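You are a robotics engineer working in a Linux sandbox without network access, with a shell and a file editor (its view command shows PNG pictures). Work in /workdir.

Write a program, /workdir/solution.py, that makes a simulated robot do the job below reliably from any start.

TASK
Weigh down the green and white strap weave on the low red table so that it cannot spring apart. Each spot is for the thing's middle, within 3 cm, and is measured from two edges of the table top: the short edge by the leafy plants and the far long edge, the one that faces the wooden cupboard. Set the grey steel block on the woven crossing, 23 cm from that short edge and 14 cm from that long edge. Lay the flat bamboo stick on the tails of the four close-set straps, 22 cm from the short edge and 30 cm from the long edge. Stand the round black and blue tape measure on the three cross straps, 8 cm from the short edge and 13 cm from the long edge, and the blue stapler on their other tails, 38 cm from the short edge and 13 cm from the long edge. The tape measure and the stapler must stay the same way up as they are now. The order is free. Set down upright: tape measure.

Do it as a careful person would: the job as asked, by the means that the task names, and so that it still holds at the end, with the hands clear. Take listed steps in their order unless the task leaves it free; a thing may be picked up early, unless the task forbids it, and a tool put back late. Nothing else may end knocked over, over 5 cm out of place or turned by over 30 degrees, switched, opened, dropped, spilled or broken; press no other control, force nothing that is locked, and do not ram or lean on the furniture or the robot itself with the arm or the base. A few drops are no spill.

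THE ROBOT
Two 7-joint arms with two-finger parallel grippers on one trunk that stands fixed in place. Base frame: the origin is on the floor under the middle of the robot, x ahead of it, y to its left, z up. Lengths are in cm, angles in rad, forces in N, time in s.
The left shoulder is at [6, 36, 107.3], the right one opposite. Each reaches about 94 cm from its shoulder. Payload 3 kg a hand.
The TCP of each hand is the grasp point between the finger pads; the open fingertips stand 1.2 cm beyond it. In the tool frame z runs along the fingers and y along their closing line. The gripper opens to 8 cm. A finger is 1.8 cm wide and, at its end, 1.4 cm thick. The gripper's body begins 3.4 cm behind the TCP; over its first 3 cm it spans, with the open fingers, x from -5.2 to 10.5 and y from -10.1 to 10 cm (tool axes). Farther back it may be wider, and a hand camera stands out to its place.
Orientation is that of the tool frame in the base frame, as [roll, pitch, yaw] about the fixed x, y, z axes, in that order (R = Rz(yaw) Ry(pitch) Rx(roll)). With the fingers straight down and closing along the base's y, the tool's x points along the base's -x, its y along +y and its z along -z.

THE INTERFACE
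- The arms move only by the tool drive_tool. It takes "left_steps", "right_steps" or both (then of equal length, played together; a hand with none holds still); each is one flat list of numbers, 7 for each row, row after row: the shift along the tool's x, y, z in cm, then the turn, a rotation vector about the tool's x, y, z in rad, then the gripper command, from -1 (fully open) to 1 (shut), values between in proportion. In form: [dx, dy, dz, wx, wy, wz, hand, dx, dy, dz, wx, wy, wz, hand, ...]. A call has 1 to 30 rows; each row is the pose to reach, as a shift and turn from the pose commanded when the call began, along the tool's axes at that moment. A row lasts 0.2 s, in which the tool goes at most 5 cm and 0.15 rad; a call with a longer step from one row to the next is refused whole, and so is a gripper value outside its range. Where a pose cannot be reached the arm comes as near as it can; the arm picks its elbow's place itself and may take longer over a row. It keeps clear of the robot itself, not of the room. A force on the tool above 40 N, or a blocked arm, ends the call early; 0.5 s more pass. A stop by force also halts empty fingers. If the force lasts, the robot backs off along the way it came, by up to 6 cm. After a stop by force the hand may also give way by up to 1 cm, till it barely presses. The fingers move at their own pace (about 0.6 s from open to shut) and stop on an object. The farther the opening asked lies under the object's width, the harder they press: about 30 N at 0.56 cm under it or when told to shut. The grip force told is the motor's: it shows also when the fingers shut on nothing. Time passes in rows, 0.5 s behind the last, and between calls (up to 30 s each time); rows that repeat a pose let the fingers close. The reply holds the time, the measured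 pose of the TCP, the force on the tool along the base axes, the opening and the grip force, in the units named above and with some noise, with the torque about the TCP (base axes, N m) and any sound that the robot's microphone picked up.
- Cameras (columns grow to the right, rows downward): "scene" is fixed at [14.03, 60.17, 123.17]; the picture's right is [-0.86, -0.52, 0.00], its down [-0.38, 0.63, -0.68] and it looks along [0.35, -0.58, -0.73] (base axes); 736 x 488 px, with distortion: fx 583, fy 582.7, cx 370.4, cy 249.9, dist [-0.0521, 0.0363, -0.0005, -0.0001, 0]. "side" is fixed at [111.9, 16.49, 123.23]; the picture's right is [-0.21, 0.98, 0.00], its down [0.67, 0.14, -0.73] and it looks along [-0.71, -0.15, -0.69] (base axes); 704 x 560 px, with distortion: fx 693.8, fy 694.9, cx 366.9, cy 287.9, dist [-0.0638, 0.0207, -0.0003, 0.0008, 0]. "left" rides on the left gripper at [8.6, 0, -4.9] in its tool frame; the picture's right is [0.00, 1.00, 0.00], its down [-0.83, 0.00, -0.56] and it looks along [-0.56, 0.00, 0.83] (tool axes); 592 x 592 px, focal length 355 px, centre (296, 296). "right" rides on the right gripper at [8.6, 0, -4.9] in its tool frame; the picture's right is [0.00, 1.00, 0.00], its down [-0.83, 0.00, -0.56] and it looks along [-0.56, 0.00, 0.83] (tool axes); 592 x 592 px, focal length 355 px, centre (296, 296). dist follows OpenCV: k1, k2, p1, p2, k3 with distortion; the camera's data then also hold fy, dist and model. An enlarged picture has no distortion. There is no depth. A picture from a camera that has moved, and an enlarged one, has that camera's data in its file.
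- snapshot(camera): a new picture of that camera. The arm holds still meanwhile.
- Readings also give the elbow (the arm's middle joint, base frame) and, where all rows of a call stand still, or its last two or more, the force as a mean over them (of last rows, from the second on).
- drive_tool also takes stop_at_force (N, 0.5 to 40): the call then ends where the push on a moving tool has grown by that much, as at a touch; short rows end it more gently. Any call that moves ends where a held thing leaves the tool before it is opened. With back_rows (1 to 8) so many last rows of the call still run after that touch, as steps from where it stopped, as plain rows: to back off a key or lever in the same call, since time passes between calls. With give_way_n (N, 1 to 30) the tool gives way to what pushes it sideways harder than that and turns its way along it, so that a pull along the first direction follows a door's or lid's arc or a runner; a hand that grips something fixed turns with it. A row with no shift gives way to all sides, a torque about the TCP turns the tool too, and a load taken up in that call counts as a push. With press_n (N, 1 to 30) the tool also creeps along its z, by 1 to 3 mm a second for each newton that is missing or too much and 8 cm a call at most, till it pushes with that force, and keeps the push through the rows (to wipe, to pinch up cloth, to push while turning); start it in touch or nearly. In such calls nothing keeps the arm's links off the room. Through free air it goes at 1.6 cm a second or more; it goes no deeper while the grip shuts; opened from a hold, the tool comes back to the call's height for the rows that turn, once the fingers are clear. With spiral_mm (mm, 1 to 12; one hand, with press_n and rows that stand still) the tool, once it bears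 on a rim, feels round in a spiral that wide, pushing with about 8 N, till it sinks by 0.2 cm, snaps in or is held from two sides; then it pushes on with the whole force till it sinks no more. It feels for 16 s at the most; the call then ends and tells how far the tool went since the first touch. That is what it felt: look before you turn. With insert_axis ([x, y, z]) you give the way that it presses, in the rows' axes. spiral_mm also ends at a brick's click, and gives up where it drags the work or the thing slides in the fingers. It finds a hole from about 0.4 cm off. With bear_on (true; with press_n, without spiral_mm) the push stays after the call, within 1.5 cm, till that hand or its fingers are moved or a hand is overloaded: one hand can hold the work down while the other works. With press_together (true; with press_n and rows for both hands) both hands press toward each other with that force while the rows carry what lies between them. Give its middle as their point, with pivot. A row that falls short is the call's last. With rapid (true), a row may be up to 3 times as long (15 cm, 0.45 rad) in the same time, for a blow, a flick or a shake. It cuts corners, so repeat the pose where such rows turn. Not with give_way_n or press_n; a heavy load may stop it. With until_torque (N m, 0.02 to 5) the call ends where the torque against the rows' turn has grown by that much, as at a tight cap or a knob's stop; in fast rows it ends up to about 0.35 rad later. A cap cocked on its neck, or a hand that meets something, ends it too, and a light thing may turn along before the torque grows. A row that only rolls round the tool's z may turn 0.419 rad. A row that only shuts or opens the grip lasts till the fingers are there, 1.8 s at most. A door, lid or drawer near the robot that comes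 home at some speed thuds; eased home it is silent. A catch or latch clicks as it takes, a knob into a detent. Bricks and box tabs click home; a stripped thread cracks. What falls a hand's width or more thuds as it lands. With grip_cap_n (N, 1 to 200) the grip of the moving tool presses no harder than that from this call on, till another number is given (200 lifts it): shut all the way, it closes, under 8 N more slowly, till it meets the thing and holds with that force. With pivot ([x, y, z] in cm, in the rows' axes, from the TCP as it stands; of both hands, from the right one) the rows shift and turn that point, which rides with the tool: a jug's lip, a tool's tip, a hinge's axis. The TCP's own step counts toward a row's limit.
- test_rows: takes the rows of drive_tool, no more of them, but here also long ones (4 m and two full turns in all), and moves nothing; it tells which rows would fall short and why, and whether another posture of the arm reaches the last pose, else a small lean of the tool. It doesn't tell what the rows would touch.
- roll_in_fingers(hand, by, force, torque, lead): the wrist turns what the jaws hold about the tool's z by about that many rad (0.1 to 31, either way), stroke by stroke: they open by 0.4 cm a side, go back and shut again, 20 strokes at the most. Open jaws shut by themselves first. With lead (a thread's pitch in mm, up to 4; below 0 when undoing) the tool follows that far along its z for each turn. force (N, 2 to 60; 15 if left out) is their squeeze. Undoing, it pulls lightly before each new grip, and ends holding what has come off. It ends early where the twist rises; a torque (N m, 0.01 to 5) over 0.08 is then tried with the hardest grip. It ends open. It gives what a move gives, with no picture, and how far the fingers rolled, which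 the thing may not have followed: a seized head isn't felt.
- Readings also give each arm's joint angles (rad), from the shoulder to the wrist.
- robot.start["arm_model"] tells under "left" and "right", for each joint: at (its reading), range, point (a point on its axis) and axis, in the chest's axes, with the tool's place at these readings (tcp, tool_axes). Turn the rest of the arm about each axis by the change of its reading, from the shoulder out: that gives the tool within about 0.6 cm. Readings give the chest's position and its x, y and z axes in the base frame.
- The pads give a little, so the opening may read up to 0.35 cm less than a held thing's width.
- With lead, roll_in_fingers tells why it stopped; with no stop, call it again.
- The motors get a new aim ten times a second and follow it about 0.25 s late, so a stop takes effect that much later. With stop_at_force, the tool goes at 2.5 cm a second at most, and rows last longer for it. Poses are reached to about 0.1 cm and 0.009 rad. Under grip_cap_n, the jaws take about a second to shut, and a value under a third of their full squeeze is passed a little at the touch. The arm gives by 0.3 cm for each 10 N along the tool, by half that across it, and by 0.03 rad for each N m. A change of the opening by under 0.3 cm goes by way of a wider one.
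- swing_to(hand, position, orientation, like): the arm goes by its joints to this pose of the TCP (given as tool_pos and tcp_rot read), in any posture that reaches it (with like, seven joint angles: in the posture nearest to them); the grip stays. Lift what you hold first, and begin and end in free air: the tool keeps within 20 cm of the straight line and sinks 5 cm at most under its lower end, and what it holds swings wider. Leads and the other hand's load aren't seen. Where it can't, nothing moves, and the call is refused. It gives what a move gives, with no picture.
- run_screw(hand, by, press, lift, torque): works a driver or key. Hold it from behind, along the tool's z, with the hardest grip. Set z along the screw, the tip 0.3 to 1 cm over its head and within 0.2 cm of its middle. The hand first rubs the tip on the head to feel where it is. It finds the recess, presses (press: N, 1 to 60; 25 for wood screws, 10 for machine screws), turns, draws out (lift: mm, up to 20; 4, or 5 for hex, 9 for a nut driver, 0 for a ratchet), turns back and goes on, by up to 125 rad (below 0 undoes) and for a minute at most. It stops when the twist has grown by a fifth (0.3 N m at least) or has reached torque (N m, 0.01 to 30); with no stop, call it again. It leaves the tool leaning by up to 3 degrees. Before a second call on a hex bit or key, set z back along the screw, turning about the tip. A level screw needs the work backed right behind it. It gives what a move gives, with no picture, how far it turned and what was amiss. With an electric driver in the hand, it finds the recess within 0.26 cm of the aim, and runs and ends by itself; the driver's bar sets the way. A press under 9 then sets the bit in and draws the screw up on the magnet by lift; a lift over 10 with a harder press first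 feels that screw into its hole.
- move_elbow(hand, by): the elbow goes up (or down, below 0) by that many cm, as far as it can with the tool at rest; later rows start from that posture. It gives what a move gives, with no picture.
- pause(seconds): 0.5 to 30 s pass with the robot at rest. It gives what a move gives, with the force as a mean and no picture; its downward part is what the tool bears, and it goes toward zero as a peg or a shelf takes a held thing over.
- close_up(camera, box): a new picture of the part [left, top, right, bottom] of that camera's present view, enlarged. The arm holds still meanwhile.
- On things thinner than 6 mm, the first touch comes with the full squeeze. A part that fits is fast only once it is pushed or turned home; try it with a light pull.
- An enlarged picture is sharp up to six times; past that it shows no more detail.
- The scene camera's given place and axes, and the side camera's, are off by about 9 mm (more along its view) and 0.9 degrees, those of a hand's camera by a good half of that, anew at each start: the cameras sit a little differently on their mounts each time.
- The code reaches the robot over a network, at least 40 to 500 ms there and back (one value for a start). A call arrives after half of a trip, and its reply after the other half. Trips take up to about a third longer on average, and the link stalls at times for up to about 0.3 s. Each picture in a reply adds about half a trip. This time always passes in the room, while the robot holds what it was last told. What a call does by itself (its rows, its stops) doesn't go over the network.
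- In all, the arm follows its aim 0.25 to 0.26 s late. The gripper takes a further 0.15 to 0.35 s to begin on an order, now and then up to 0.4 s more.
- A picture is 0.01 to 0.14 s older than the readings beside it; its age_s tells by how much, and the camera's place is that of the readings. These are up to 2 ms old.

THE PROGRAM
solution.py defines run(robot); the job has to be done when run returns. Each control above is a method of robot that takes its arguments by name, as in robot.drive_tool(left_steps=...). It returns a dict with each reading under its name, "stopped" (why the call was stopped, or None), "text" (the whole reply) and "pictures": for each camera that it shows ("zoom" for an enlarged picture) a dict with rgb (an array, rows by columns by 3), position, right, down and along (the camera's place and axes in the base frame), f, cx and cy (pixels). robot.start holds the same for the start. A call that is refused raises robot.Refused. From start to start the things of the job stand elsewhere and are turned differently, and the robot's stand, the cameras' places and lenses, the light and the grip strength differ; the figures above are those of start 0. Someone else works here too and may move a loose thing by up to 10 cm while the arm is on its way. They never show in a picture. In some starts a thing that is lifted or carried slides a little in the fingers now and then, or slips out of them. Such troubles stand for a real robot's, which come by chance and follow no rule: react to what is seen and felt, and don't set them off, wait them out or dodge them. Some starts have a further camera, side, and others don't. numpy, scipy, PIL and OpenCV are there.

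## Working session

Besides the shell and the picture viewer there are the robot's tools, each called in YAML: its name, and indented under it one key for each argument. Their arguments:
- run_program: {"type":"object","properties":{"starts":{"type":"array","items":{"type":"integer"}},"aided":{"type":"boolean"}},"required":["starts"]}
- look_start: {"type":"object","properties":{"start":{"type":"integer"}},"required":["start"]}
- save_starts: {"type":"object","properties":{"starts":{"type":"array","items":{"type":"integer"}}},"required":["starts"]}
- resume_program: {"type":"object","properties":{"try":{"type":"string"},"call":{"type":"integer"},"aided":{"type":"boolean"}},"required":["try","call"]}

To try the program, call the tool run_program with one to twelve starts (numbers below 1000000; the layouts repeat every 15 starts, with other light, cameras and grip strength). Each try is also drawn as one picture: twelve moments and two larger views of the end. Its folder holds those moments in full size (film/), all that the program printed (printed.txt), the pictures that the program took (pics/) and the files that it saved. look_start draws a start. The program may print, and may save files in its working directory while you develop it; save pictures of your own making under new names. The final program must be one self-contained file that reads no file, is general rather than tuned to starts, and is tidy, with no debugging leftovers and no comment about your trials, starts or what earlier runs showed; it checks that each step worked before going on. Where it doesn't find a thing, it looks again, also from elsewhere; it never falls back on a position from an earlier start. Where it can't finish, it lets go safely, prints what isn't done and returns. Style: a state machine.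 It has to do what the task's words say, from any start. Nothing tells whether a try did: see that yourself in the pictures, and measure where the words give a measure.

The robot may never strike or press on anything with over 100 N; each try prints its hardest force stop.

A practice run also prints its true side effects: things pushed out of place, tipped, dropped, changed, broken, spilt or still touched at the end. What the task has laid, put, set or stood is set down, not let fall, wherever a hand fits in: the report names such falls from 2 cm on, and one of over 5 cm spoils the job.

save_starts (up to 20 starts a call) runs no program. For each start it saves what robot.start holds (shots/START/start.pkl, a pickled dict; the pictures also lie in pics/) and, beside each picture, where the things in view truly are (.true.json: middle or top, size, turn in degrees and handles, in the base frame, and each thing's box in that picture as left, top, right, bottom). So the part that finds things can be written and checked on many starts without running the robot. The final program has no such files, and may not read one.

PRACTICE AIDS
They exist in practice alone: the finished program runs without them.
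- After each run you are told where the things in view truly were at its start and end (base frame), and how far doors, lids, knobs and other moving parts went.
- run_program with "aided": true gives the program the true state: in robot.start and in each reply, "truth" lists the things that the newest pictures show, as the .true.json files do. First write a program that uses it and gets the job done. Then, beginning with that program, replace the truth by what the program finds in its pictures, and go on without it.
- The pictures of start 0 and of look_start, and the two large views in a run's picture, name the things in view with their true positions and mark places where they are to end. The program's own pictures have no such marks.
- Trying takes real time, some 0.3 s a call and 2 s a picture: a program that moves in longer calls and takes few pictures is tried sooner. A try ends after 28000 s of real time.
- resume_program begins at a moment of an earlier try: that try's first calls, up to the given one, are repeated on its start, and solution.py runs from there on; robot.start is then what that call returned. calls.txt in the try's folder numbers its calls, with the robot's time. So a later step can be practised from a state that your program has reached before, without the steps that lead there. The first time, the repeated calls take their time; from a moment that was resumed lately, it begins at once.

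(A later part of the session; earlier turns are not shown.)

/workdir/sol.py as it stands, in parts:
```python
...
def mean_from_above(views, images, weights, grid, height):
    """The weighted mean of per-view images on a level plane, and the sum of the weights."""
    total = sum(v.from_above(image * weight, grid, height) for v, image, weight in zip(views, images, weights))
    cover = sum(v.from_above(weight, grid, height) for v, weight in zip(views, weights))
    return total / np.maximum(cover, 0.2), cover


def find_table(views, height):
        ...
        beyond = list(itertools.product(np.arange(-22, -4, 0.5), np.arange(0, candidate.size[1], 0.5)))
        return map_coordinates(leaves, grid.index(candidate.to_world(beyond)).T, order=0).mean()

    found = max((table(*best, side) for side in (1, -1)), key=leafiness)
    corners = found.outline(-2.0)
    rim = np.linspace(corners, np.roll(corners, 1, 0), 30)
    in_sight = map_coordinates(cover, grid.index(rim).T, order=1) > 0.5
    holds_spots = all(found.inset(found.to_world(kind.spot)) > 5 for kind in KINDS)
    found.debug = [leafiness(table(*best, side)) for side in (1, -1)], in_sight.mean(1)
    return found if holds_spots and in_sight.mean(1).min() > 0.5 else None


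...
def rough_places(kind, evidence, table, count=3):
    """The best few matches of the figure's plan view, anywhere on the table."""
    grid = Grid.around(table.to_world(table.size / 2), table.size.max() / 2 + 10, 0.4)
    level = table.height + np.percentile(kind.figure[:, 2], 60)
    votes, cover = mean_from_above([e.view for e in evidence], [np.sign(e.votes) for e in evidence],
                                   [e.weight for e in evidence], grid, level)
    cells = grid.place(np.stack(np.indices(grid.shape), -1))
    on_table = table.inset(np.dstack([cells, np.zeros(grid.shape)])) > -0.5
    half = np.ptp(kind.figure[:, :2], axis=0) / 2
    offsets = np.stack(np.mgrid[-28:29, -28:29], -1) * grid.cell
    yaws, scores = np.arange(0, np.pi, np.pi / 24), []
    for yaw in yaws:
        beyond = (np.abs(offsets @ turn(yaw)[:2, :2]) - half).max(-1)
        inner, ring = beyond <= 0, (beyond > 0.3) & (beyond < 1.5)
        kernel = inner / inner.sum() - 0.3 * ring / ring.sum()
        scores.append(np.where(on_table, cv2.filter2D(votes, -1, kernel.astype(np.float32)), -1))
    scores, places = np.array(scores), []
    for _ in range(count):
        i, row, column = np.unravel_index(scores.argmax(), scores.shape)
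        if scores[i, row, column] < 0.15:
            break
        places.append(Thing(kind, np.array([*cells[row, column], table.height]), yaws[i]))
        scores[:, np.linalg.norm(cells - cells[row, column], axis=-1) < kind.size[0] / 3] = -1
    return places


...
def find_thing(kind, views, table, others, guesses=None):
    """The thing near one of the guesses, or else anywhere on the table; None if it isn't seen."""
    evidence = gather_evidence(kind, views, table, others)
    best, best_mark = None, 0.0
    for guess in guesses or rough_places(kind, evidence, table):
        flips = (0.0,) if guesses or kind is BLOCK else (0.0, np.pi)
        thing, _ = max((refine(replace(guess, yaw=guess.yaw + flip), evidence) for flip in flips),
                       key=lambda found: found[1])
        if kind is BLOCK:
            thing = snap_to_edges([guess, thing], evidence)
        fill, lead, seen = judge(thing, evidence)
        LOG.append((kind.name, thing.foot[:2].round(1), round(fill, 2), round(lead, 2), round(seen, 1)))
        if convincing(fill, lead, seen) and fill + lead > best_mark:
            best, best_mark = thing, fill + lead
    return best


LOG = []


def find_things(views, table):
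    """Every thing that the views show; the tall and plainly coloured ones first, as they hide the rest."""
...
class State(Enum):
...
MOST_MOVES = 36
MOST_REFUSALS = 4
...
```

```bash
cd /workdir && cat parts/30_plan.py parts/40_arm.py
```

```text
# ----------------------------------------------------------------- planning

FULL_GAP = 8.0
FINGERTIP = 1.2         # beyond the TCP
CARRY_LIFT = 4.2        # well clear of the curled-up strap ends, yet a harmless fall
CARRY_ROOM = 1.4
SLIDE_ROOM = 2.5        # kept free under a carried thing where a way allows it
GOOD_ENOUGH = 1.5       # from its spot; the task allows 3
ROLL_MARGIN = 0.35      # kept from the limits of the last joint


class Reach:
    """Where one arm can hold its fingers straight down, from the robot's own arm model."""

    def __init__(self, start, hand):
        model = start["arm_model"][hand]
        joints = np.array(model["point"])
        self.side = 1.0 if hand == "left" else -1.0
        self.shoulder = np.array(start["chest position"]) + joints[0] @ np.array(start["chest axes"])
        self.length = np.linalg.norm(joints[3] - joints[0]) + np.linalg.norm(joints[5] - joints[3])
        self.wrist_aside = np.linalg.norm(np.cross(joints[6] - joints[5], model["axis"][6]))
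        self.wrist_up = abs((np.array(model["tcp"]) - joints[5]) @ model["axis"][6])
        self.roll_range = model["range"][6]
        self.failures = []

    def bearing(self, position):
        away = position - self.shoulder
        return np.arctan2(away[1], away[0])

    def roll(self, position, yaw):
        """About the last joint's angle."""
        middle = np.mean(self.roll_range)
        return middle + wrap(self.side * (yaw - self.bearing(position)) - middle)

    def unwound(self, position, yaw):
        """The same yaw, counted so that turning to it keeps the last joint in its range."""
        return self.bearing(position) + self.side * self.roll(position, yaw)

    def strain(self, position, yaw=None):
        """0 for an easy pose, more near the arm's limits, infinite beyond them."""
        out = np.linalg.norm((position - self.shoulder)[:2])
        slack = self.length - np.hypot(out - self.wrist_aside, position[2] + self.wrist_up - self.shoulder[2])
        strain = max(0.0, 1 - slack / 5) + max(0.0, (32 - out) / 3)
        if yaw is None:
            return strain if slack > 1.3 else np.inf
        roll = self.roll(position, yaw)
        room = min(roll - self.roll_range[0], self.roll_range[1] - roll)
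        strain += sum(cost for place, way, radius, cost in self.failures
                      if np.linalg.norm((position - place)[:2]) < radius and abs(wrap(yaw - way)) < 0.5)
        return strain + max(0.0, 1 - room) if slack > 1.3 and room > ROLL_MARGIN else np.inf

    def shun(self, pose, radius, cost):
        """Remember that a pose did not work."""
        self.failures.append((*pose, radius, cost))


@dataclass(frozen=True)
class Grip:
    """Where the TCP sits on a thing, and the hand's yaw against the thing's."""
    along: float
    height: float
    twist: float

    @property
    def skims(self):
        """Whether the fingertips come down to the table top."""
        return self.height - FINGERTIP < 0.4

    def pose(self, thing):
        return thing.to_world([self.along, 0, self.height]), thing.yaw + self.twist


@dataclass(frozen=True, eq=False)
class Move:
    hand: str
    grip: Grip
    thing: Thing
    target: Thing
    cost: float

    def poses(self):
        return self.grip.pose(self.thing), self.grip.pose(self.target)


def hand_boxes(gap):
    """Low and high corners, in the tool frame, of the gripper's body and of its tapering fingers."""
    boxes = [((-5.2, -10.1, -40), (10.5, 10.1, -3.4))]
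    for depth, thickness in ((FINGERTIP, 1.75), (0.0, 2.25), (-1.5, 2.7)):
        boxes.append(((-1.05, -gap / 2 - thickness, -40), (1.05, gap / 2 + thickness, depth)))
    return np.array(boxes)


def held_box(kind, grip, below=0.0):
    length, width, _ = kind.size
    middle, bottom = grip.along * np.cos(grip.twist), grip.height + below
    return np.array([((middle - length / 2, -width / 2, -40), (middle + length / 2, width / 2, bottom))])


def top_points(thing):
    length, width, height = thing.kind.size
    along, across = (np.linspace(-side / 2, side / 2, int(side) + 2) for side in (length, width))
    return thing.to_world([(a, b, height) for a in along for b in across])


def obstacles(table, others):
    """Points on top of the other things, and along the plants."""
    plants = table.to_world([(-6.5, v) for v in np.arange(-10, table.size[1] + 10, 2.0)]) + 12 * UP
    return np.vstack([plants] + [top_points(thing) for thing in others])


def clearance(boxes, position, yaw, points):
    local = ((points - position) @ (turn(yaw) * (-1, 1, -1)))[:, None]
    return np.maximum(boxes[:, 0] - local, local - boxes[:, 1]).max(-1).min()


def free_gap(grip, thing, points):
    """The widest useful opening that fits beside the thing, and the cost of being cramped."""
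    for margin, room, cost in ((1.0, 0.6, 0.0), (0.7, 0.35, 0.7), (0.45, 0.2, 2.5)):
        gap = thing.kind.grip_width + 2 * margin
        if clearance(hand_boxes(gap), *grip.pose(thing), points) > room:
            return gap, cost
    return None, np.inf


def grips(kind):
    """Every way to hold this kind of thing, with how much worse than the best it is."""
    for shift in np.linspace(-kind.leeway, kind.leeway, 13 if kind.leeway > 2 else 5):
        for rank, height in enumerate(kind.grip_heights):
            for twist in (0.0, np.pi):
                yield Grip(kind.balance + shift, height, twist), abs(shift) * (0.1 + 0.2 * kind.weight) + rank


class Planner:
    """Chooses the order, the hand, the grip and the way, and rests a thing on the way if it has to."""

    def __init__(self, table, reaches):
        self.table, self.reaches = table, reaches

    def placed(self, thing):
        askew = wrap(thing.yaw - self.table.goal(thing.kind).yaw, np.pi)
        return self.table.miss(thing) < GOOD_ENOUGH and abs(askew) < 0.35 and not thing.unsettled

    def next_move(self, things):
        """The first move of a short plan, of easy moves if it can be, that puts all on their spots; or None."""
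        for rests, limit in ((0, 2.2), (1, 2.2), (0, 3.5), (1, 3.5), (2, 3.5), (0, np.inf), (1, np.inf), (2, np.inf)):
            plan = self._search(things, rests, limit, set())
            if plan:
                return plan[0]
        moves = (self.best_move(t, self.table.goal(t.kind), things) for t in things.values() if not self.placed(t))
        return next(filter(None, moves), None)

    def _search(self, things, rests, limit, dead_ends):
        """Moves that cost under the limit, and are low if it is finite, with so many rests at most."""
        done = {kind: thing for kind, thing in things.items() if self.placed(thing)}
        todo = [things[kind] for kind in KINDS if kind in things and kind not in done]
        key = (rests, len(todo), *(tuple(np.round(thing.foot)) for thing in things.values()))
        if not todo:
            return []
        if key in dead_ends:
            return None
        dead_ends.add(key)
        for end in (*todo, *(self.table.goal(thing.kind) for thing in todo)):
            stay = self.best_move(end, end, done)
            if stay is None or stay.cost > limit + 1:
                return None
        direct = ((self.best_move(thing, self.table.goal(thing.kind), things), 0) for thing in todo)
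        aside = ((move, 1) for thing in (todo if rests else []) for move in self._resting_moves(thing, things))
        for move, spent in itertools.chain(direct, aside):
            if move and move.cost < limit and (limit == np.inf or self._route_at(CARRY_LIFT, 0.0, move, things)):
                later = self._search({**things, move.thing.kind: move.target}, rests - spent, limit, dead_ends)
                if later is not None:
                    return [move] + later
        return None

    def _resting_moves(self, thing, things):
        """Moves to a few free places from where one hand can take the thing on to its spot."""
        table, kind = self.table, thing.kind
        goal = table.goal(kind)
        others = [other for other in things.values() if other.kind is not kind]
        taken = np.vstack([top_points(other) for other in others] + [[table.corner]])
        wanted = np.vstack([top_points(table.goal(k)) for k in KINDS if k is not kind])
        outline = np.array([((-kind.size[0] / 2, -kind.size[1] / 2, -40), (kind.size[0] / 2, kind.size[1] / 2, 40))])
        holds = [[(reach, min(reach.strain(grip.pose(end)[0]) for grip, _ in grips(kind)))
                  for reach in self.reaches.values()] for end in (thing, goal)]
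        options = []
        for spot in itertools.product(*(np.arange(4, side - 3, 2.0) for side in table.size)):
            foot = table.to_world(spot)
            strain = sum(min(reach.strain(foot + UP) + there for reach, there in hold) for hold in holds)
            if not np.isfinite(strain) or np.linalg.norm(foot - thing.foot) < 3:
                continue
            for yaw in (table.yaw, table.yaw + np.pi / 2):
                rest = Thing(kind, foot, yaw)
                room = clearance(outline, foot, yaw, taken)
                if room > 2 and table.inset(rest.box()).min() > 2:
                    way = np.linalg.norm(foot - thing.foot) + np.linalg.norm(goal.foot - foot)
                    cost = (0.1 * way + 3 * strain + 0.4 * max(0, 6 - room) + abs(np.sin(yaw - goal.yaw))
                            + 0.5 * max(0, 3 - clearance(outline, foot, yaw, wanted))
                            + 4 * table.strap_share(top_points(rest)))
                    options.append((cost, rest))
        tried = []
        for _, rest in sorted(options, key=lambda option: option[0]):
            if len(tried) < 5 and all(np.linalg.norm(rest.foot - foot) > 5 for foot in tried):
                tried.append(rest.foot)
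                yield self.best_move(thing, rest, things)

    def best_move(self, thing, target, things, hands=HANDS, twist=None):
        """The easiest way for one hand to bring the thing to the target, either end first; or None."""
        kind = thing.kind
        points = obstacles(self.table, [other for other in things.values() if other.kind is not kind])
        if clearance(held_box(kind, Grip(0.0, 0.0, 0.0)), target.foot, target.yaw, points) < 0.5:
            return None
        best = None
        for grip, cost in sorted(grips(kind), key=lambda option: option[1]):
            if best and cost >= best.cost:
                break
            if twist not in (None, grip.twist):
                continue
            cost += free_gap(grip, thing, points)[1] + self._strap_risk(grip, thing)
            for end in (target, replace(target, yaw=target.yaw + np.pi)) if np.isfinite(cost) else ():
                cramped = free_gap(grip, end, points)[1]
                for hand in hands:
                    reach, poses = self.reaches[hand], (grip.pose(thing), grip.pose(end))
                    total = (cost + cramped + sum(reach.strain(*pose) for pose in poses)
                             + 0.3 * abs(reach.unwound(*poses[0]) - reach.unwound(*poses[1]))
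                             + 0.15 * sum(abs(reach.roll(*pose) + 0.5) for pose in poses))
                    if total < (best.cost if best else np.inf):
                        best = Move(hand, grip, thing, end, total)
        return best

    def has_room(self, rest, grip, things):
        """Whether a held thing can be set down there and taken up again."""
        points = obstacles(self.table, [other for other in things.values() if other.kind is not rest.kind])
        return (self.table.inset(rest.box()).min() > 1.5 and free_gap(grip, rest, points)[0] is not None
                and clearance(held_box(rest.kind, grip), *grip.pose(rest), points) > 1.0)

    def _strap_risk(self, grip, thing):
        """Fingertips that close just over the top might pinch a strap."""
        if not grip.skims:
            return 0.0
        swept = [(grip.along + a, side * b, 0) for a in np.linspace(-1.3, 1.3, 7)
                 for b in np.linspace(1.4, 3.2, 5) for side in (-1, 1)]
        return 8 * self.table.strap_share(thing.to_world(swept))

    def route(self, move, things):
        """Poses from over the thing to over its target: low round the others, or else above them."""
        heights = (other.size[2] for other in things if other is not move.thing.kind)
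        lifts = sorted({CARRY_LIFT} | {max(CARRY_LIFT, height + 1.6) for height in heights})
        straight = [(position + lifts[-1] * UP, self.reaches[move.hand].unwound(position, yaw))
                    for position, yaw in move.poses()]
        tries = [(CARRY_LIFT, SLIDE_ROOM)] + [(lift, 0.0) for lift in lifts]
        return next(filter(None, (self._route_at(*each, move, things) for each in tries)), straight)

    def _route_at(self, lift, below, move, things):
        """The shortest free way, straight or with a step aside, with the thing lifted that high; or None."""
        kind, reach = move.thing.kind, self.reaches[move.hand]
        points = obstacles(self.table, [other for other in things.values() if other.kind is not kind])
        points = points[points[:, 2] > self.table.height + lift - below - CARRY_ROOM]
        boxes = np.vstack([hand_boxes(kind.grip_width), held_box(kind, move.grip, below)])
        (start, first), (end, last) = ((p + lift * UP, reach.unwound(p, yaw)) for p, yaw in move.poses())
        cramped = [(position, clearance(boxes, position, yaw, points) - 0.1)
                   for position, yaw in ((start, first), (end, last))]

        def free(position, yaw):
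            needed = min(CARRY_ROOM, *(gap + 0.15 * np.linalg.norm(position - p) for p, gap in cramped))
            return clearance(boxes, position, yaw, points) > max(needed, 0.1)

        def usable(via):
            return self.table.inset(via) > min(4, *self.table.inset([start, end])) - 0.1 and reach.strain(via) < np.inf

        aside = np.cross(UP, end - start) / max(np.linalg.norm(end - start), 1e-6)
        ways = [(start, start + a * (end - start) + d * aside, end + b * (start - end) + d * aside, end)
                for d in np.arange(-21, 22, 3) for a in (0.5, 0.25, 0, -0.2) for b in (0.5, 0.25, 0, -0.2)]
        ways.sort(key=lambda way: np.linalg.norm(np.diff(way, axis=0), axis=1).sum().round(1))
        turnings = ((0.5, 0.5), (0, 0), (1, 1), (0, 1)) if abs(last - first) > 0.2 else ((0.5, 0.5),)
        for way, shares in itertools.product((way for way in ways if all(map(usable, way[1:3]))), turnings):
            poses = [(position, first + share * (last - first)) for position, share in zip(way, (0, *shares, 1))]
            if all(free(*pose) for pose in itertools.chain(poses[1:3], between(poses, 1.5, 0.15))):
                return poses
        return None


def between(poses, step, swing):
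    """Poses (a position and any angles) along the given ones, at most a step and a swing apart."""
    for (start, *first), (end, *last) in zip(poses, poses[1:]):
        change = np.subtract(last, first)
        count = int(np.ceil(max(np.linalg.norm(end - start) / step, np.linalg.norm(change) / swing) - 1e-9))
        for share in np.arange(1, count + 1) / max(count, 1):
            yield (start + share * (end - start), *(first + share * change))


# -------------------------------------------------------------------- arms

def finger_corners(position, axes, gap):
    """Corner points of each of the two fingers."""
    profile = ((0.0, 1.3), (1.6, 1.3), (2.3, -1.0), (4.0, -3.4), (0.8, -3.4), (0.0, -1.2))
    return [position + np.array([(x, side * (gap / 2 + y), z) for y, z in profile for x in (-1.0, 1.0)]) @ axes.T
            for side in (-1, 1)]


class Arm:
    """One arm: what it was last told, and what it last reported."""

    def __init__(self, robot, hand):
        self.robot, self.hand = robot, hand
        self.reach, self.camera = Reach(robot.start, hand), Camera()
        self.reply, self.gap_asked = robot.start, FULL_GAP
        self.adopt_measured_pose()

    def reading(self, name):
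        return np.array(self.reply[f"{self.hand}_{name}"], float)

    @property
    def position(self):
        return self.reading("tool_pos")

    @property
    def gap(self):
        return float(self.reading("finger_gap"))

    def adopt_measured_pose(self):
        self.axes = Rotation.from_euler("xyz", self.reading("tcp_rot")).as_matrix()
        yaw = np.arctan2(-self.axes[0, 1], self.axes[1, 1])
        tilt = np.arcsin(self.axes[2, 0])
        self.aim = (self.position, self.reach.unwound(self.position, yaw), tilt)

    def pose(self, position, yaw, tilt=0.0):
        position = np.asarray(position, float)
        return position, self.reach.unwound(position, yaw), tilt

    def rows(self, poses):
        """Poses as the flat list of rows that the robot takes."""
        rows = [[*(position - self.aim[0]) @ self.axes,
                 *Rotation.from_matrix(self.axes.T @ tool_axes(yaw, tilt)).as_rotvec(),
                 1 - 2 * self.gap_asked / FULL_GAP] for position, yaw, tilt in poses]
        return [float(value) for row in rows for value in row]

    def can_reach(self, poses):
        steps = self.rows(list(between([self.aim, *poses], 60.0, 1.2)))
        return "would fall short" not in self.robot.test_rows(**{f"{self.hand}_steps": steps})["text"]

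    def go(self, *poses, step=4.0, swing=0.13, **options):
        """Move through the poses; gives why the robot stopped, or None."""
        return drive({self: list(between([self.aim, *poses], step, swing)) or [poses[-1]]}, **options)

    def go_exactly(self, pose):
        """Move there, and then take out what the arm is still off by."""
        self.go(pose, step=0.6)
        self.adopt_measured_pose()
        self.go(pose, pose, step=0.6)

    def go_to_height(self, height, **options):
        position, yaw, tilt = self.aim
        return self.go((np.array([*position[:2], height]), yaw, tilt), **options)

    def set_gap(self, gap):
        """Open or shut the fingers, going on once if the robot cuts that short."""
        self.gap_asked = float(np.clip(gap, 0.0, FULL_GAP))
        if drive({self: [self.aim] * 2}):
            drive({self: [self.aim] * 2})

    def look(self):
        fingers = None if self.gap_asked == FULL_GAP else finger_corners(self.position, self.axes, self.gap)
        return View(self.camera, self.robot.snapshot(camera=self.hand)["pictures"][self.hand], fingers)


def drive(ways, **options):
    """Play one list of poses for each of the arms, together; gives why the robot stopped, or None."""
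    for first in range(0, max(map(len, ways.values())), 22):
        count = min(22, max(map(len, ways.values())) - first)
        parts = {arm: (poses + poses[-1:] * (first + count))[first:first + count] for arm, poses in ways.items()}
        robot = next(iter(ways)).robot
        reply = robot.drive_tool(**{f"{arm.hand}_steps": arm.rows(part) for arm, part in parts.items()}, **options)
        for arm, part in parts.items():
            arm.reply, arm.aim, arm.axes = reply, part[-1], tool_axes(*part[-1][1:])
            if reply["stopped"] or np.linalg.norm(arm.position - arm.aim[0]) > 0.8:
                arm.adopt_measured_pose()
        if reply["stopped"]:
            return reply["stopped"]
    return None
```

```bash
cd /workdir && cat parts/50_job.py; cat dev_plain.py; ls runs | tail -8
```

```text
# ----------------------------------------------------------------- the job

class State(Enum):
    SURVEY = auto()
    FIND = auto()
    PLAN = auto()
    APPROACH = auto()
    GRASP = auto()
    CARRY = auto()
    SET_DOWN = auto()
    INSPECT = auto()
    RECOVER = auto()
    FINISH = auto()
    ENDED = auto()


TRAVEL_HEIGHT = 15.0    # of an empty hand over the table
LOOK_HEIGHT = 11.0
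SLIDE_ALLOWANCE = 1.5   # more lift for a thing that has slid and cannot be set down yet
MOST_REGRIPS = 4        # of each thing
MOST_MOVES = 36
MOST_REFUSALS = 4


@dataclass
class Load:
    """The thing in the fingers."""
    seat: View              # how it sat in them when it was taken
    stages: list            # of its way, each a list of poses
    slid: bool = False


class Job:
    """The state machine; each state's method does its step, checks it and names the next state."""

    def __init__(self, robot):
        self.robot = robot
        self.arms = {hand: Arm(robot, hand) for hand in HANDS}
        self.views = [View(arm.camera, robot.start["pictures"][hand])
                      for hand, arm in self.arms.items() if hand in robot.start["pictures"]]
        self.table = self.planner = self.move = self.route = self.load = None
        self.things, self.all_just_seen, self.false_alarm = {}, False, False
        self.surveys, self.moves, self.regrips = 0, 0, dict.fromkeys(KINDS, 0)

    def run(self):
        state, refusals = State.SURVEY, 0
        while state is not State.ENDED:
            try:
                state = getattr(self, state.name.lower())()
            except self.robot.Refused as refusal:
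                print(f"The robot refused a call: {refusal}")
                refusals += 1
                state = State.RECOVER if self.move and refusals <= MOST_REFUSALS else State.FINISH

    @property
    def arm(self):
        return self.arms[self.move.hand]

    # Looking around

    def look_from(self, x, y, out, height, yaw, tilt):
        """A picture from each hand, the two standing mirrored about the line y."""
        ways = {}
        for arm in self.arms.values():
            side = arm.reach.side
            pose = arm.pose((x, y + side * out, height), -side * np.radians(yaw), np.radians(tilt))
            ways[arm] = list(between([arm.aim, pose], 4.0, 0.13)) + [pose] * 2
        drive(ways)
        return [arm.look() for arm in self.arms.values()]

    def park_pose(self, arm):
        """Out of the other arm's way, with the camera on the table."""
        x, y, _ = arm.reach.shoulder
        return arm.pose((x + 33, y, self.table.height + 37), -arm.reach.side * np.radians(70))

    def survey(self):
        """Calibrate the hand cameras and measure the table; on failure, again from elsewhere."""
        x, y = ((50, 0), (42, 0), (56, 5), (48, -6))[self.surveys]
        self.surveys += 1
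        height = self.arms["left"].reach.shoulder[2] - 20
        self.views += self.look_from(x, y, 20, height, 0, 22) + self.look_from(x + 2, y, 24, height - 2, 90, 15)
        level = calibrate(self.views[-10:])
        self.table = level and find_table(self.views[2:] or self.views, level)
        if self.table:
            self.planner = Planner(self.table, {hand: arm.reach for hand, arm in self.arms.items()})
            self.views = self.views[-4:]
            return State.FIND
        return State.SURVEY if self.surveys < 4 else State.FINISH

    def find(self):
        """Find all four things from above, looking from further places while one is missing."""
        x, y, _ = self.table.to_world(self.table.size / 2)
        views, self.views, believed = self.views, [], self.things
        outlooks = [(-2, 24, 34, 90, 15), (-4, 19, 36, 0, 22), (4, 22, 28, 60, 20), (-12, 22, 28, 45, 12)]
        while True:
            self.things = find_things(views, self.table) if views else {}
            if len(self.things) == len(KINDS) or not outlooks:
                break
            ahead, out, height, yaw, tilt = outlooks.pop(0)
            views = views[-2:] + self.look_from(x + ahead, y, out, self.table.height + height, yaw, tilt)
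        for kind in self.things.keys() & believed.keys():
            self.things[kind] = replace(self.things[kind], unsettled=believed[kind].unsettled)
        self.table.straps = map_straps(views, self.table, self.things.values())
        self.all_just_seen = True
        self.false_alarm = all(kind in believed and np.linalg.norm(thing.foot - believed[kind].foot) < 1
                               for kind, thing in self.things.items())
        return State.PLAN

    def confirm(self, kind, view):
        """The thing as a close view shows it near where it is believed to be, or None."""
        thing = self.things[kind]
        in_front = [other for other in self.things.values() if other.kind is not kind and hides(other, thing, view)]
        seen = find_thing(kind, [view], self.table, in_front, [thing])
        return seen if seen and np.linalg.norm(seen.foot - thing.foot) < kind.size[0] / 2 else None

    # Moving one thing

    def plan(self):
        """Choose the next move, or end once a fresh look shows nothing left that can be done."""
        self.move = self.planner.next_move(self.things) if self.moves < MOST_MOVES else None
        if self.move is None:
            return State.FINISH if self.all_just_seen else State.FIND
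        self.moves += 1
        return State.APPROACH

    def approach(self):
        """Hover over the thing and make sure that it, and the others, are still where they were."""
        arm, kind = self.arm, self.move.thing.kind
        other = next(a for a in self.arms.values() if a is not arm)
        self.all_just_seen = False
        if np.linalg.norm(other.aim[0] - self.park_pose(other)[0]) > 1:
            other.go(self.park_pose(other))
        position, yaw = self.move.grip.pose(self.move.thing)
        hover, look = (arm.pose((*position[:2], self.table.height + h), yaw) for h in (TRAVEL_HEIGHT, LOOK_HEIGHT))
        ends = self.move.poses()
        for count in (1, 2):
            if not arm.can_reach([hover] + [arm.pose(*end) for end in ends[:count]]):
                arm.reach.shun(ends[count - 1], 3.0, np.inf)
                return State.PLAN
        if arm.go(hover, look):
            return State.RECOVER
        views = [arm.look(), other.look()]
        thing = self.confirm(kind, views[0])
        if not self.false_alarm and (thing is None or any(has_moved(t, views) for t in self.things.values())):
            print(f"Something seems to have moved before taking the {kind.name}; looking again.")
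            return State.RECOVER
        thing, self.false_alarm = thing or self.things[kind], False
        shift = np.linalg.norm(thing.foot - self.things[kind].foot)
        self.things[kind] = thing
        move = self.planner.best_move(thing, self.move.target, self.things, [arm.hand], self.move.grip.twist)
        if move is None or shift > 1.5:
            return State.PLAN
        self.move, self.route = move, self.planner.route(move, self.things)
        return State.GRASP

    def grasp(self):
        """Lower the fingers beside the thing, shut them and check the width of what they hold."""
        arm, move, kind = self.arm, self.move, self.move.thing.kind
        points = obstacles(self.table, [t for t in self.things.values() if t.kind is not kind])
        arm.gap_asked, _ = free_gap(move.grip, move.thing, points)
        position, yaw = move.grip.pose(move.thing)
        arm.go_exactly(arm.pose((*position[:2], self.table.height + LOOK_HEIGHT - 2), yaw))
        if not self.reach_down(position[2], kind):
            print(f"The fingers met something on the way down to the {kind.name}.")
            arm.reach.shun((position, yaw), 0.7, 2.0)
            return State.RECOVER
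        arm.set_gap(kind.grip_width)
        arm.set_gap(0.0)
        if not self.holds():
            print(f"The fingers did not get the {kind.name}.")
            arm.reach.shun((position, yaw), 0.7, 2.0)
            return State.RECOVER
        self.things[kind] = replace(move.thing, unsettled=True)
        poses = [(position, yaw, 0.0) for position, yaw in self.route]
        lift, way = list(between([arm.aim, poses[0]], 0.6, 0.1)), list(between(poses, 1.5, 0.1))
        self.load = Load(arm.look(), [lift] + [way[i:i + 8] for i in range(0, len(way), 8)])
        return State.CARRY

    def reach_down(self, height, kind):
        """Down to the grip's height; for a flat thing, till just above where the fingertips feel the top."""
        arm = self.arm
        if not self.move.grip.skims:
            return not arm.go_to_height(height, step=0.5, stop_at_force=4.0)
        if arm.go_to_height(height + 0.8, step=0.5, stop_at_force=4.0):
            return False
        touched = arm.go_to_height(height - 0.9, step=0.06, stop_at_force=2.5)
        level = arm.position[2]
        arm.go_to_height(level + 0.12)
        return bool(touched) and level < height + kind.size[2] - 0.25

    def holds(self):
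        width = self.move.thing.kind.grip_width
        return 0.55 * width < self.arm.gap < width + 0.6

    def carry(self):
        """Take the thing a stage further and see how it sits; one that has slid is set down to be taken afresh."""
        arm, move, load, kind = self.arm, self.move, self.load, self.move.thing.kind
        stage = [(position + SLIDE_ALLOWANCE * load.slid * UP, *angles) for position, *angles in load.stages.pop(0)]
        stopped = arm.go(*stage, step=1.6, swing=0.1)
        if self.holds() and not load.slid and has_slid(move.thing, load.seat, arm.look()):
            load.slid = True
            arm.go(arm.aim)
        if not self.holds():
            print(f"The {kind.name} slipped out of the fingers.")
            return State.RECOVER
        if not load.stages:
            return State.SET_DOWN
        yaw = arm.aim[1] - move.grip.twist
        below = arm.position - turn(yaw) @ (move.grip.along, 0, 0)
        rest = Thing(kind, np.array([*below[:2], self.table.height]), yaw)
        if (stopped or load.slid) and self.regrips[kind] < MOST_REGRIPS and (
                np.linalg.norm(rest.foot - move.thing.foot) < 0.8
                or self.planner.has_room(rest, move.grip, self.things)):
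            print(f"The {kind.name} has slid in the fingers; setting it down to take it afresh.")
            self.regrips[kind] += 1
            self.move = replace(move, target=rest)
            return State.SET_DOWN
        return State.CARRY

    def lower_until_borne(self, warily):
        """Lower the held thing gently till the table pushes back; gives whether it did."""
        arm, kind = self.arm, self.move.thing.kind
        height = self.table.height + self.move.grip.height
        push = 2.5 + 0.5 * kind.weight * (kind.weight > 5)
        if not warily and arm.go_to_height(min(height + 1.2, arm.aim[0][2]), step=0.3, stop_at_force=push):
            return True
        return bool(arm.go_to_height(height - 0.9, step=0.06 if self.move.grip.skims else 0.1, stop_at_force=push))

    def set_down(self):
        """Let go only when the table bears the thing; one that touches early is eased flat first."""
        arm, move, kind = self.arm, self.move, self.move.thing.kind
        position, yaw = move.grip.pose(move.target)
        arm.go_exactly(arm.pose((*position[:2], arm.aim[0][2]), yaw))
        if not (self.holds() and self.lower_until_borne(self.load.slid) and self.holds()):
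            print(f"The {kind.name} was not felt to meet the table.")
            return State.RECOVER
        if arm.position[2] - position[2] > 0.7:
            arm.go_to_height(position[2], step=0.1, stop_at_force=6.0)
        points = obstacles(self.table, [t for t in self.things.values() if t.kind is not kind])
        self.let_go(free_gap(move.grip, move.target, points)[0] or arm.gap + 1.0)
        self.things[kind] = move.target
        return State.INSPECT

    def let_go(self, gap):
        arm = self.arm
        if self.move.grip.skims:
            arm.go_to_height(arm.position[2] + 0.15)
        arm.set_gap(arm.gap + 0.5)
        arm.set_gap(gap)
        arm.go_to_height(self.table.height + LOOK_HEIGHT - 2, step=1.2)
        arm.gap_asked = FULL_GAP
        arm.go_to_height(self.table.height + LOOK_HEIGHT + 1, step=0.8)

    def inspect(self):
        """See where the thing really stands."""
        kind = self.move.thing.kind
        thing = self.confirm(kind, self.arm.look())
        self.arm.go_to_height(self.table.height + TRAVEL_HEIGHT)
        if thing is None:
            return State.FIND
        self.things[kind] = thing
        return State.PLAN

    def recover(self):
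        """Put down whatever is held, rise clear and look at everything afresh."""
        arm = self.arm
        if arm.gap_asked == 0 and arm.gap > 0.8:
            self.lower_until_borne(warily=True)
            self.let_go(arm.gap + 1.4)
        arm.go_to_height(max(arm.aim[0][2], self.table.height + LOOK_HEIGHT), step=1.5)
        arm.gap_asked = FULL_GAP
        arm.go_to_height(max(arm.aim[0][2], self.table.height + TRAVEL_HEIGHT), step=1.0)
        return State.FIND

    def finish(self):
        """With the hands high where they last looked from, tell how things stand."""
        if self.table is None:
            print("Not done: the red table was not found, so nothing was moved.")
            return State.ENDED
        for kind in KINDS:
            if kind not in self.things:
                print(f"Not done: the {kind.name} was not found the right way up.")
            else:
                miss = self.table.miss(self.things[kind])
                print(f"{'Done' if miss <= 3 else 'Not done'}: the {kind.name} is {miss:.1f} cm from its spot.")
        return State.ENDED


def run(robot):
    Job(robot).run()


# ---- development harness (not part of the final program)
import pickle as _pk, time as _tm, builtins as _bi
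_N={'tape measure':'tape','stapler':'stap','steel weight':'block','bamboo packing stick':'stick'}
class _Proxy:
    def __init__(s,r,log):
        s.r=r; s.start=r.start; s.Refused=r.Refused; s.log=log; s.shots=[(h,r.start,None) for h in HANDS]; s.n=0; s.prev={}
    def __getattr__(s,name):
        def call(**k):
            rep=getattr(s.r,name)(**k); s.n+=1
            line=f'{s.n} {name} '
            if name=='snapshot': s.shots.append((k['camera'],rep,s.n)); line+=k['camera']
            elif name=='test_rows': line+=rep['text'][:200]
            else:
                hs=[h for h in HANDS if h+'_steps' in k] or HANDS
                for h in hs:
                    line+=f"{h[0]} n={len(k.get(h+'_steps',[]))//7} p={rep[h+'_tool_pos']} F={rep[h+'_force']} gap={rep[h+'_finger_gap']} gf={rep[h+'_grasp_force']} "
                    if len(hs)==1: line+=f"T={rep[h+'_wrist_torque']} "
                line+=f"t={rep['time_s']} {k.get('stop_at_force','')} {rep['stopped'] or ''} "+' '.join(f'{a}={rep[a]}' for a in rep if 'sound' in a or 'heard' in a)
            for t in rep.get('truth') or []:
                if t['name'] in _N or 'strap' in t['name'] or t['name']=='stapler arm':
                    v=(tuple(t['centre']),t.get('yaw'),t.get('tilt'),t.get('now')); o=s.prev.get(t['name'])
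                    if o is None: s.prev[t['name']]=v
                    elif (np.abs(np.subtract(v[0],o[0])).max()>.25 or abs((v[2] or 0)-(o[2] or 0))>1 or abs((v[3] or 0)-(o[3] or 0))>.5) and not (t['name']=='stapler arm' and abs(v[3]-o[3])<.5):
                        line+=f" <{_N.get(t['name'],t['name'][:11])} {v[0]} y{v[1]} t{v[2]} {v[3] or ''}>"; s.prev[t['name']]=v
            s.log.write(line+'\n'); s.log.flush()
            return rep
        return call
def run(robot):
    log=open('log.txt','w'); p=_Proxy(robot,log); job=Job(p); t0=_tm.process_time()
    def pr(*a): _bi.print(*a); log.write('PRINT '+' '.join(map(str,a))+'\n')
    globals()['print']=pr
    def wrap_(name):
        f=getattr(job,name)
        def g():
            log.write(f'== {name} cpu={_tm.process_time()-t0:.1f}\n'); r=f()
            for l in dict.fromkeys(map(str,globals().get('LOG',[]))): log.write('   LOG '+l.replace('np.float64','').replace('array','')+'\n')
            globals().get('LOG',[]).clear()
            if name in('find','inspect'): log.write('   things '+' '.join(f'{k.name}:{t.foot[:2].round(1)},{np.degrees(t.yaw):.0f},miss {job.table.miss(t):.1f};' for k,t in job.things.items())+f' h={job.table.height:.2f}\n')
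            if name in('plan','approach') and job.move: m=job.move; log.write(f'   move {m.thing.kind.name} {m.hand} {m.grip} {m.thing.foot.round(2)} -> {m.target.foot.round(1)} yaw {np.degrees(m.target.yaw):.0f} cost {m.cost:.2f}\n')
            if name=='approach' and r is State.GRASP: log.write('   route '+' '.join(f'{q.round(1)},{np.degrees(y):.0f}' for q,y in job.route)+'\n')
            return r
        setattr(job,name,g)
    for st in State:
        if hasattr(job,st.name.lower()): wrap_(st.name.lower())
    try: job.run()
    finally: _pk.dump(p.shots,open('shots.pkl','wb'))
013_start57
013_start58
013_start59
013_start60
013_start61
014_start57
014_start62
014_start63
```

```bash
cd /workdir && python3 an.py 'runs/014*' 2>&1 | tail -30; cp -r parts parts_with_log
python3 - <<'E'
import re
p='parts/20_find.py'; s=open(p).read()
s=''.join(l for l in s.splitlines(True) if 'LOG.append' not in l and 'found.debug' not in l)
s=s.replace("LOG = []\n\n\n","")
open(p,'w').write(s)
E
cat parts/*.py > sol.py; grep -n "LOG\|debug" sol.py; awk 'length>120{print FILENAME": "FNR": "length}' sol.py
python3 - <<'E'
import ast,collections
src=open('/workdir/sol.py').read(); t=ast.parse(src)
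uses=collections.Counter()
for n in ast.walk(t):
    if isinstance(n,ast.Name) and isinstance(n.ctx,ast.Load): uses[n.id]+=1
    if isinstance(n,ast.Attribute) and isinstance(n.ctx,ast.Load): uses[n.attr]+=1
for n in ast.walk(t):
    if isinstance(n,(ast.FunctionDef,ast.ClassDef)) and not uses[n.name] and not n.name.startswith('__'): print('unused def',n.name)
    if isinstance(n,ast.Name) and isinstance(n.ctx,ast.Store) and not uses[n.id]: print('unused name',n.id,n.lineno)
    if isinstance(n,ast.Attribute) and isinstance(n.ctx,ast.Store) and not uses[n.attr]: print('unused attr',n.attr,n.lineno)
    if isinstance(n,(ast.Import,ast.ImportFrom)):
        for a in n.names:
            if not uses[(a.asname or a.name)]: print('unused import',a.name)
    if isinstance(n,ast.FunctionDef):
        loc={m.id for m in ast.walk(n) if isinstance(m,ast.Name) and isinstance(m.ctx,ast.Load)}
        for a in n.args.args:
            if a.arg not in loc and a.arg not in('self','cls'): print('unused arg',n.name,a.arg)
        for m in ast.walk(n):
            if isinstance(m,ast.Name) and isinstance(m.ctx,ast.Store) and m.id not in loc and m.id!='_': print('unused local',n.name,m.id)
E
```

```text
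runs/014_start57 283 carry stick off [ 5. -1.]->[ 5.5 -0.9] tilt 1 {'round 1': 1, 'round 2': 1, 'round 3': 1, 'round 4': 1}
runs/014_start62 254 carry stick off [ 5. -1.]->[ 4.5 -0.9] tilt 0 {'round 1': 1, 'round 2': 1, 'round 3': 1, 'round 4': 1}
runs/014_start63 254 carry stick off [ 4. -1.]->[ 4.5 -0.9] tilt 1 {'round 1': 1, 'round 2': 1, 'round 3': 1, 'round 4': 1}
unused local rough_places cover
unused def survey
unused def find
unused def approach
unused def grasp
unused def carry
unused def set_down
unused def inspect
unused def recover
unused def finish
unused name _ 518
unused name _ 439
unused name _ 455
unused name _ 729
unused name _ 454
unused name _ 590
unused name _ 620
unused name _ 836
unused name _ 1089
unused name _ 1108
unused name _ 1176
unused name _ 818
```

```bash
cd /workdir && python3 - <<'E'
p='parts/20_find.py'; s=open(p).read()
old='''    votes, cover = mean_from_above([e.view for e in evidence], [np.sign(e.votes) for e in evidence],
                                   [e.weight for e in evidence], grid, level)
'''
new='''    votes, _ = mean_from_above([e.view for e in evidence], [np.sign(e.votes) for e in evidence],
                               [e.weight for e in evidence], grid, level)
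'''
assert old in s; open(p,'w').write(s.replace(old,new))
p='parts/50_job.py'; s=open(p).read()
old='''                refusals += 1
                state = State.RECOVER if self.move and refusals <= MOST_REFUSALS else State.FINISH
'''
new='''                refusals += 1
                if refusals == MOST_REFUSALS:
                    self.moves = MOST_MOVES
                state = State.RECOVER if self.move and refusals <= MOST_REFUSALS else State.FINISH
'''
assert old in s; open(p,'w').write(s.replace(old,new))
E
cat parts/*.py > sol.py; cp sol.py solution.py; python3 -c "import solution"; grep -n "LOG\|debug\|open(\|pickle" solution.py; tail -5 solution.py; md5sum solution.py
```

```text
        return State.ENDED


def run(robot):
    Job(robot).run()
619df7929cc1ccf74670acbe7e8af41d  solution.py
```

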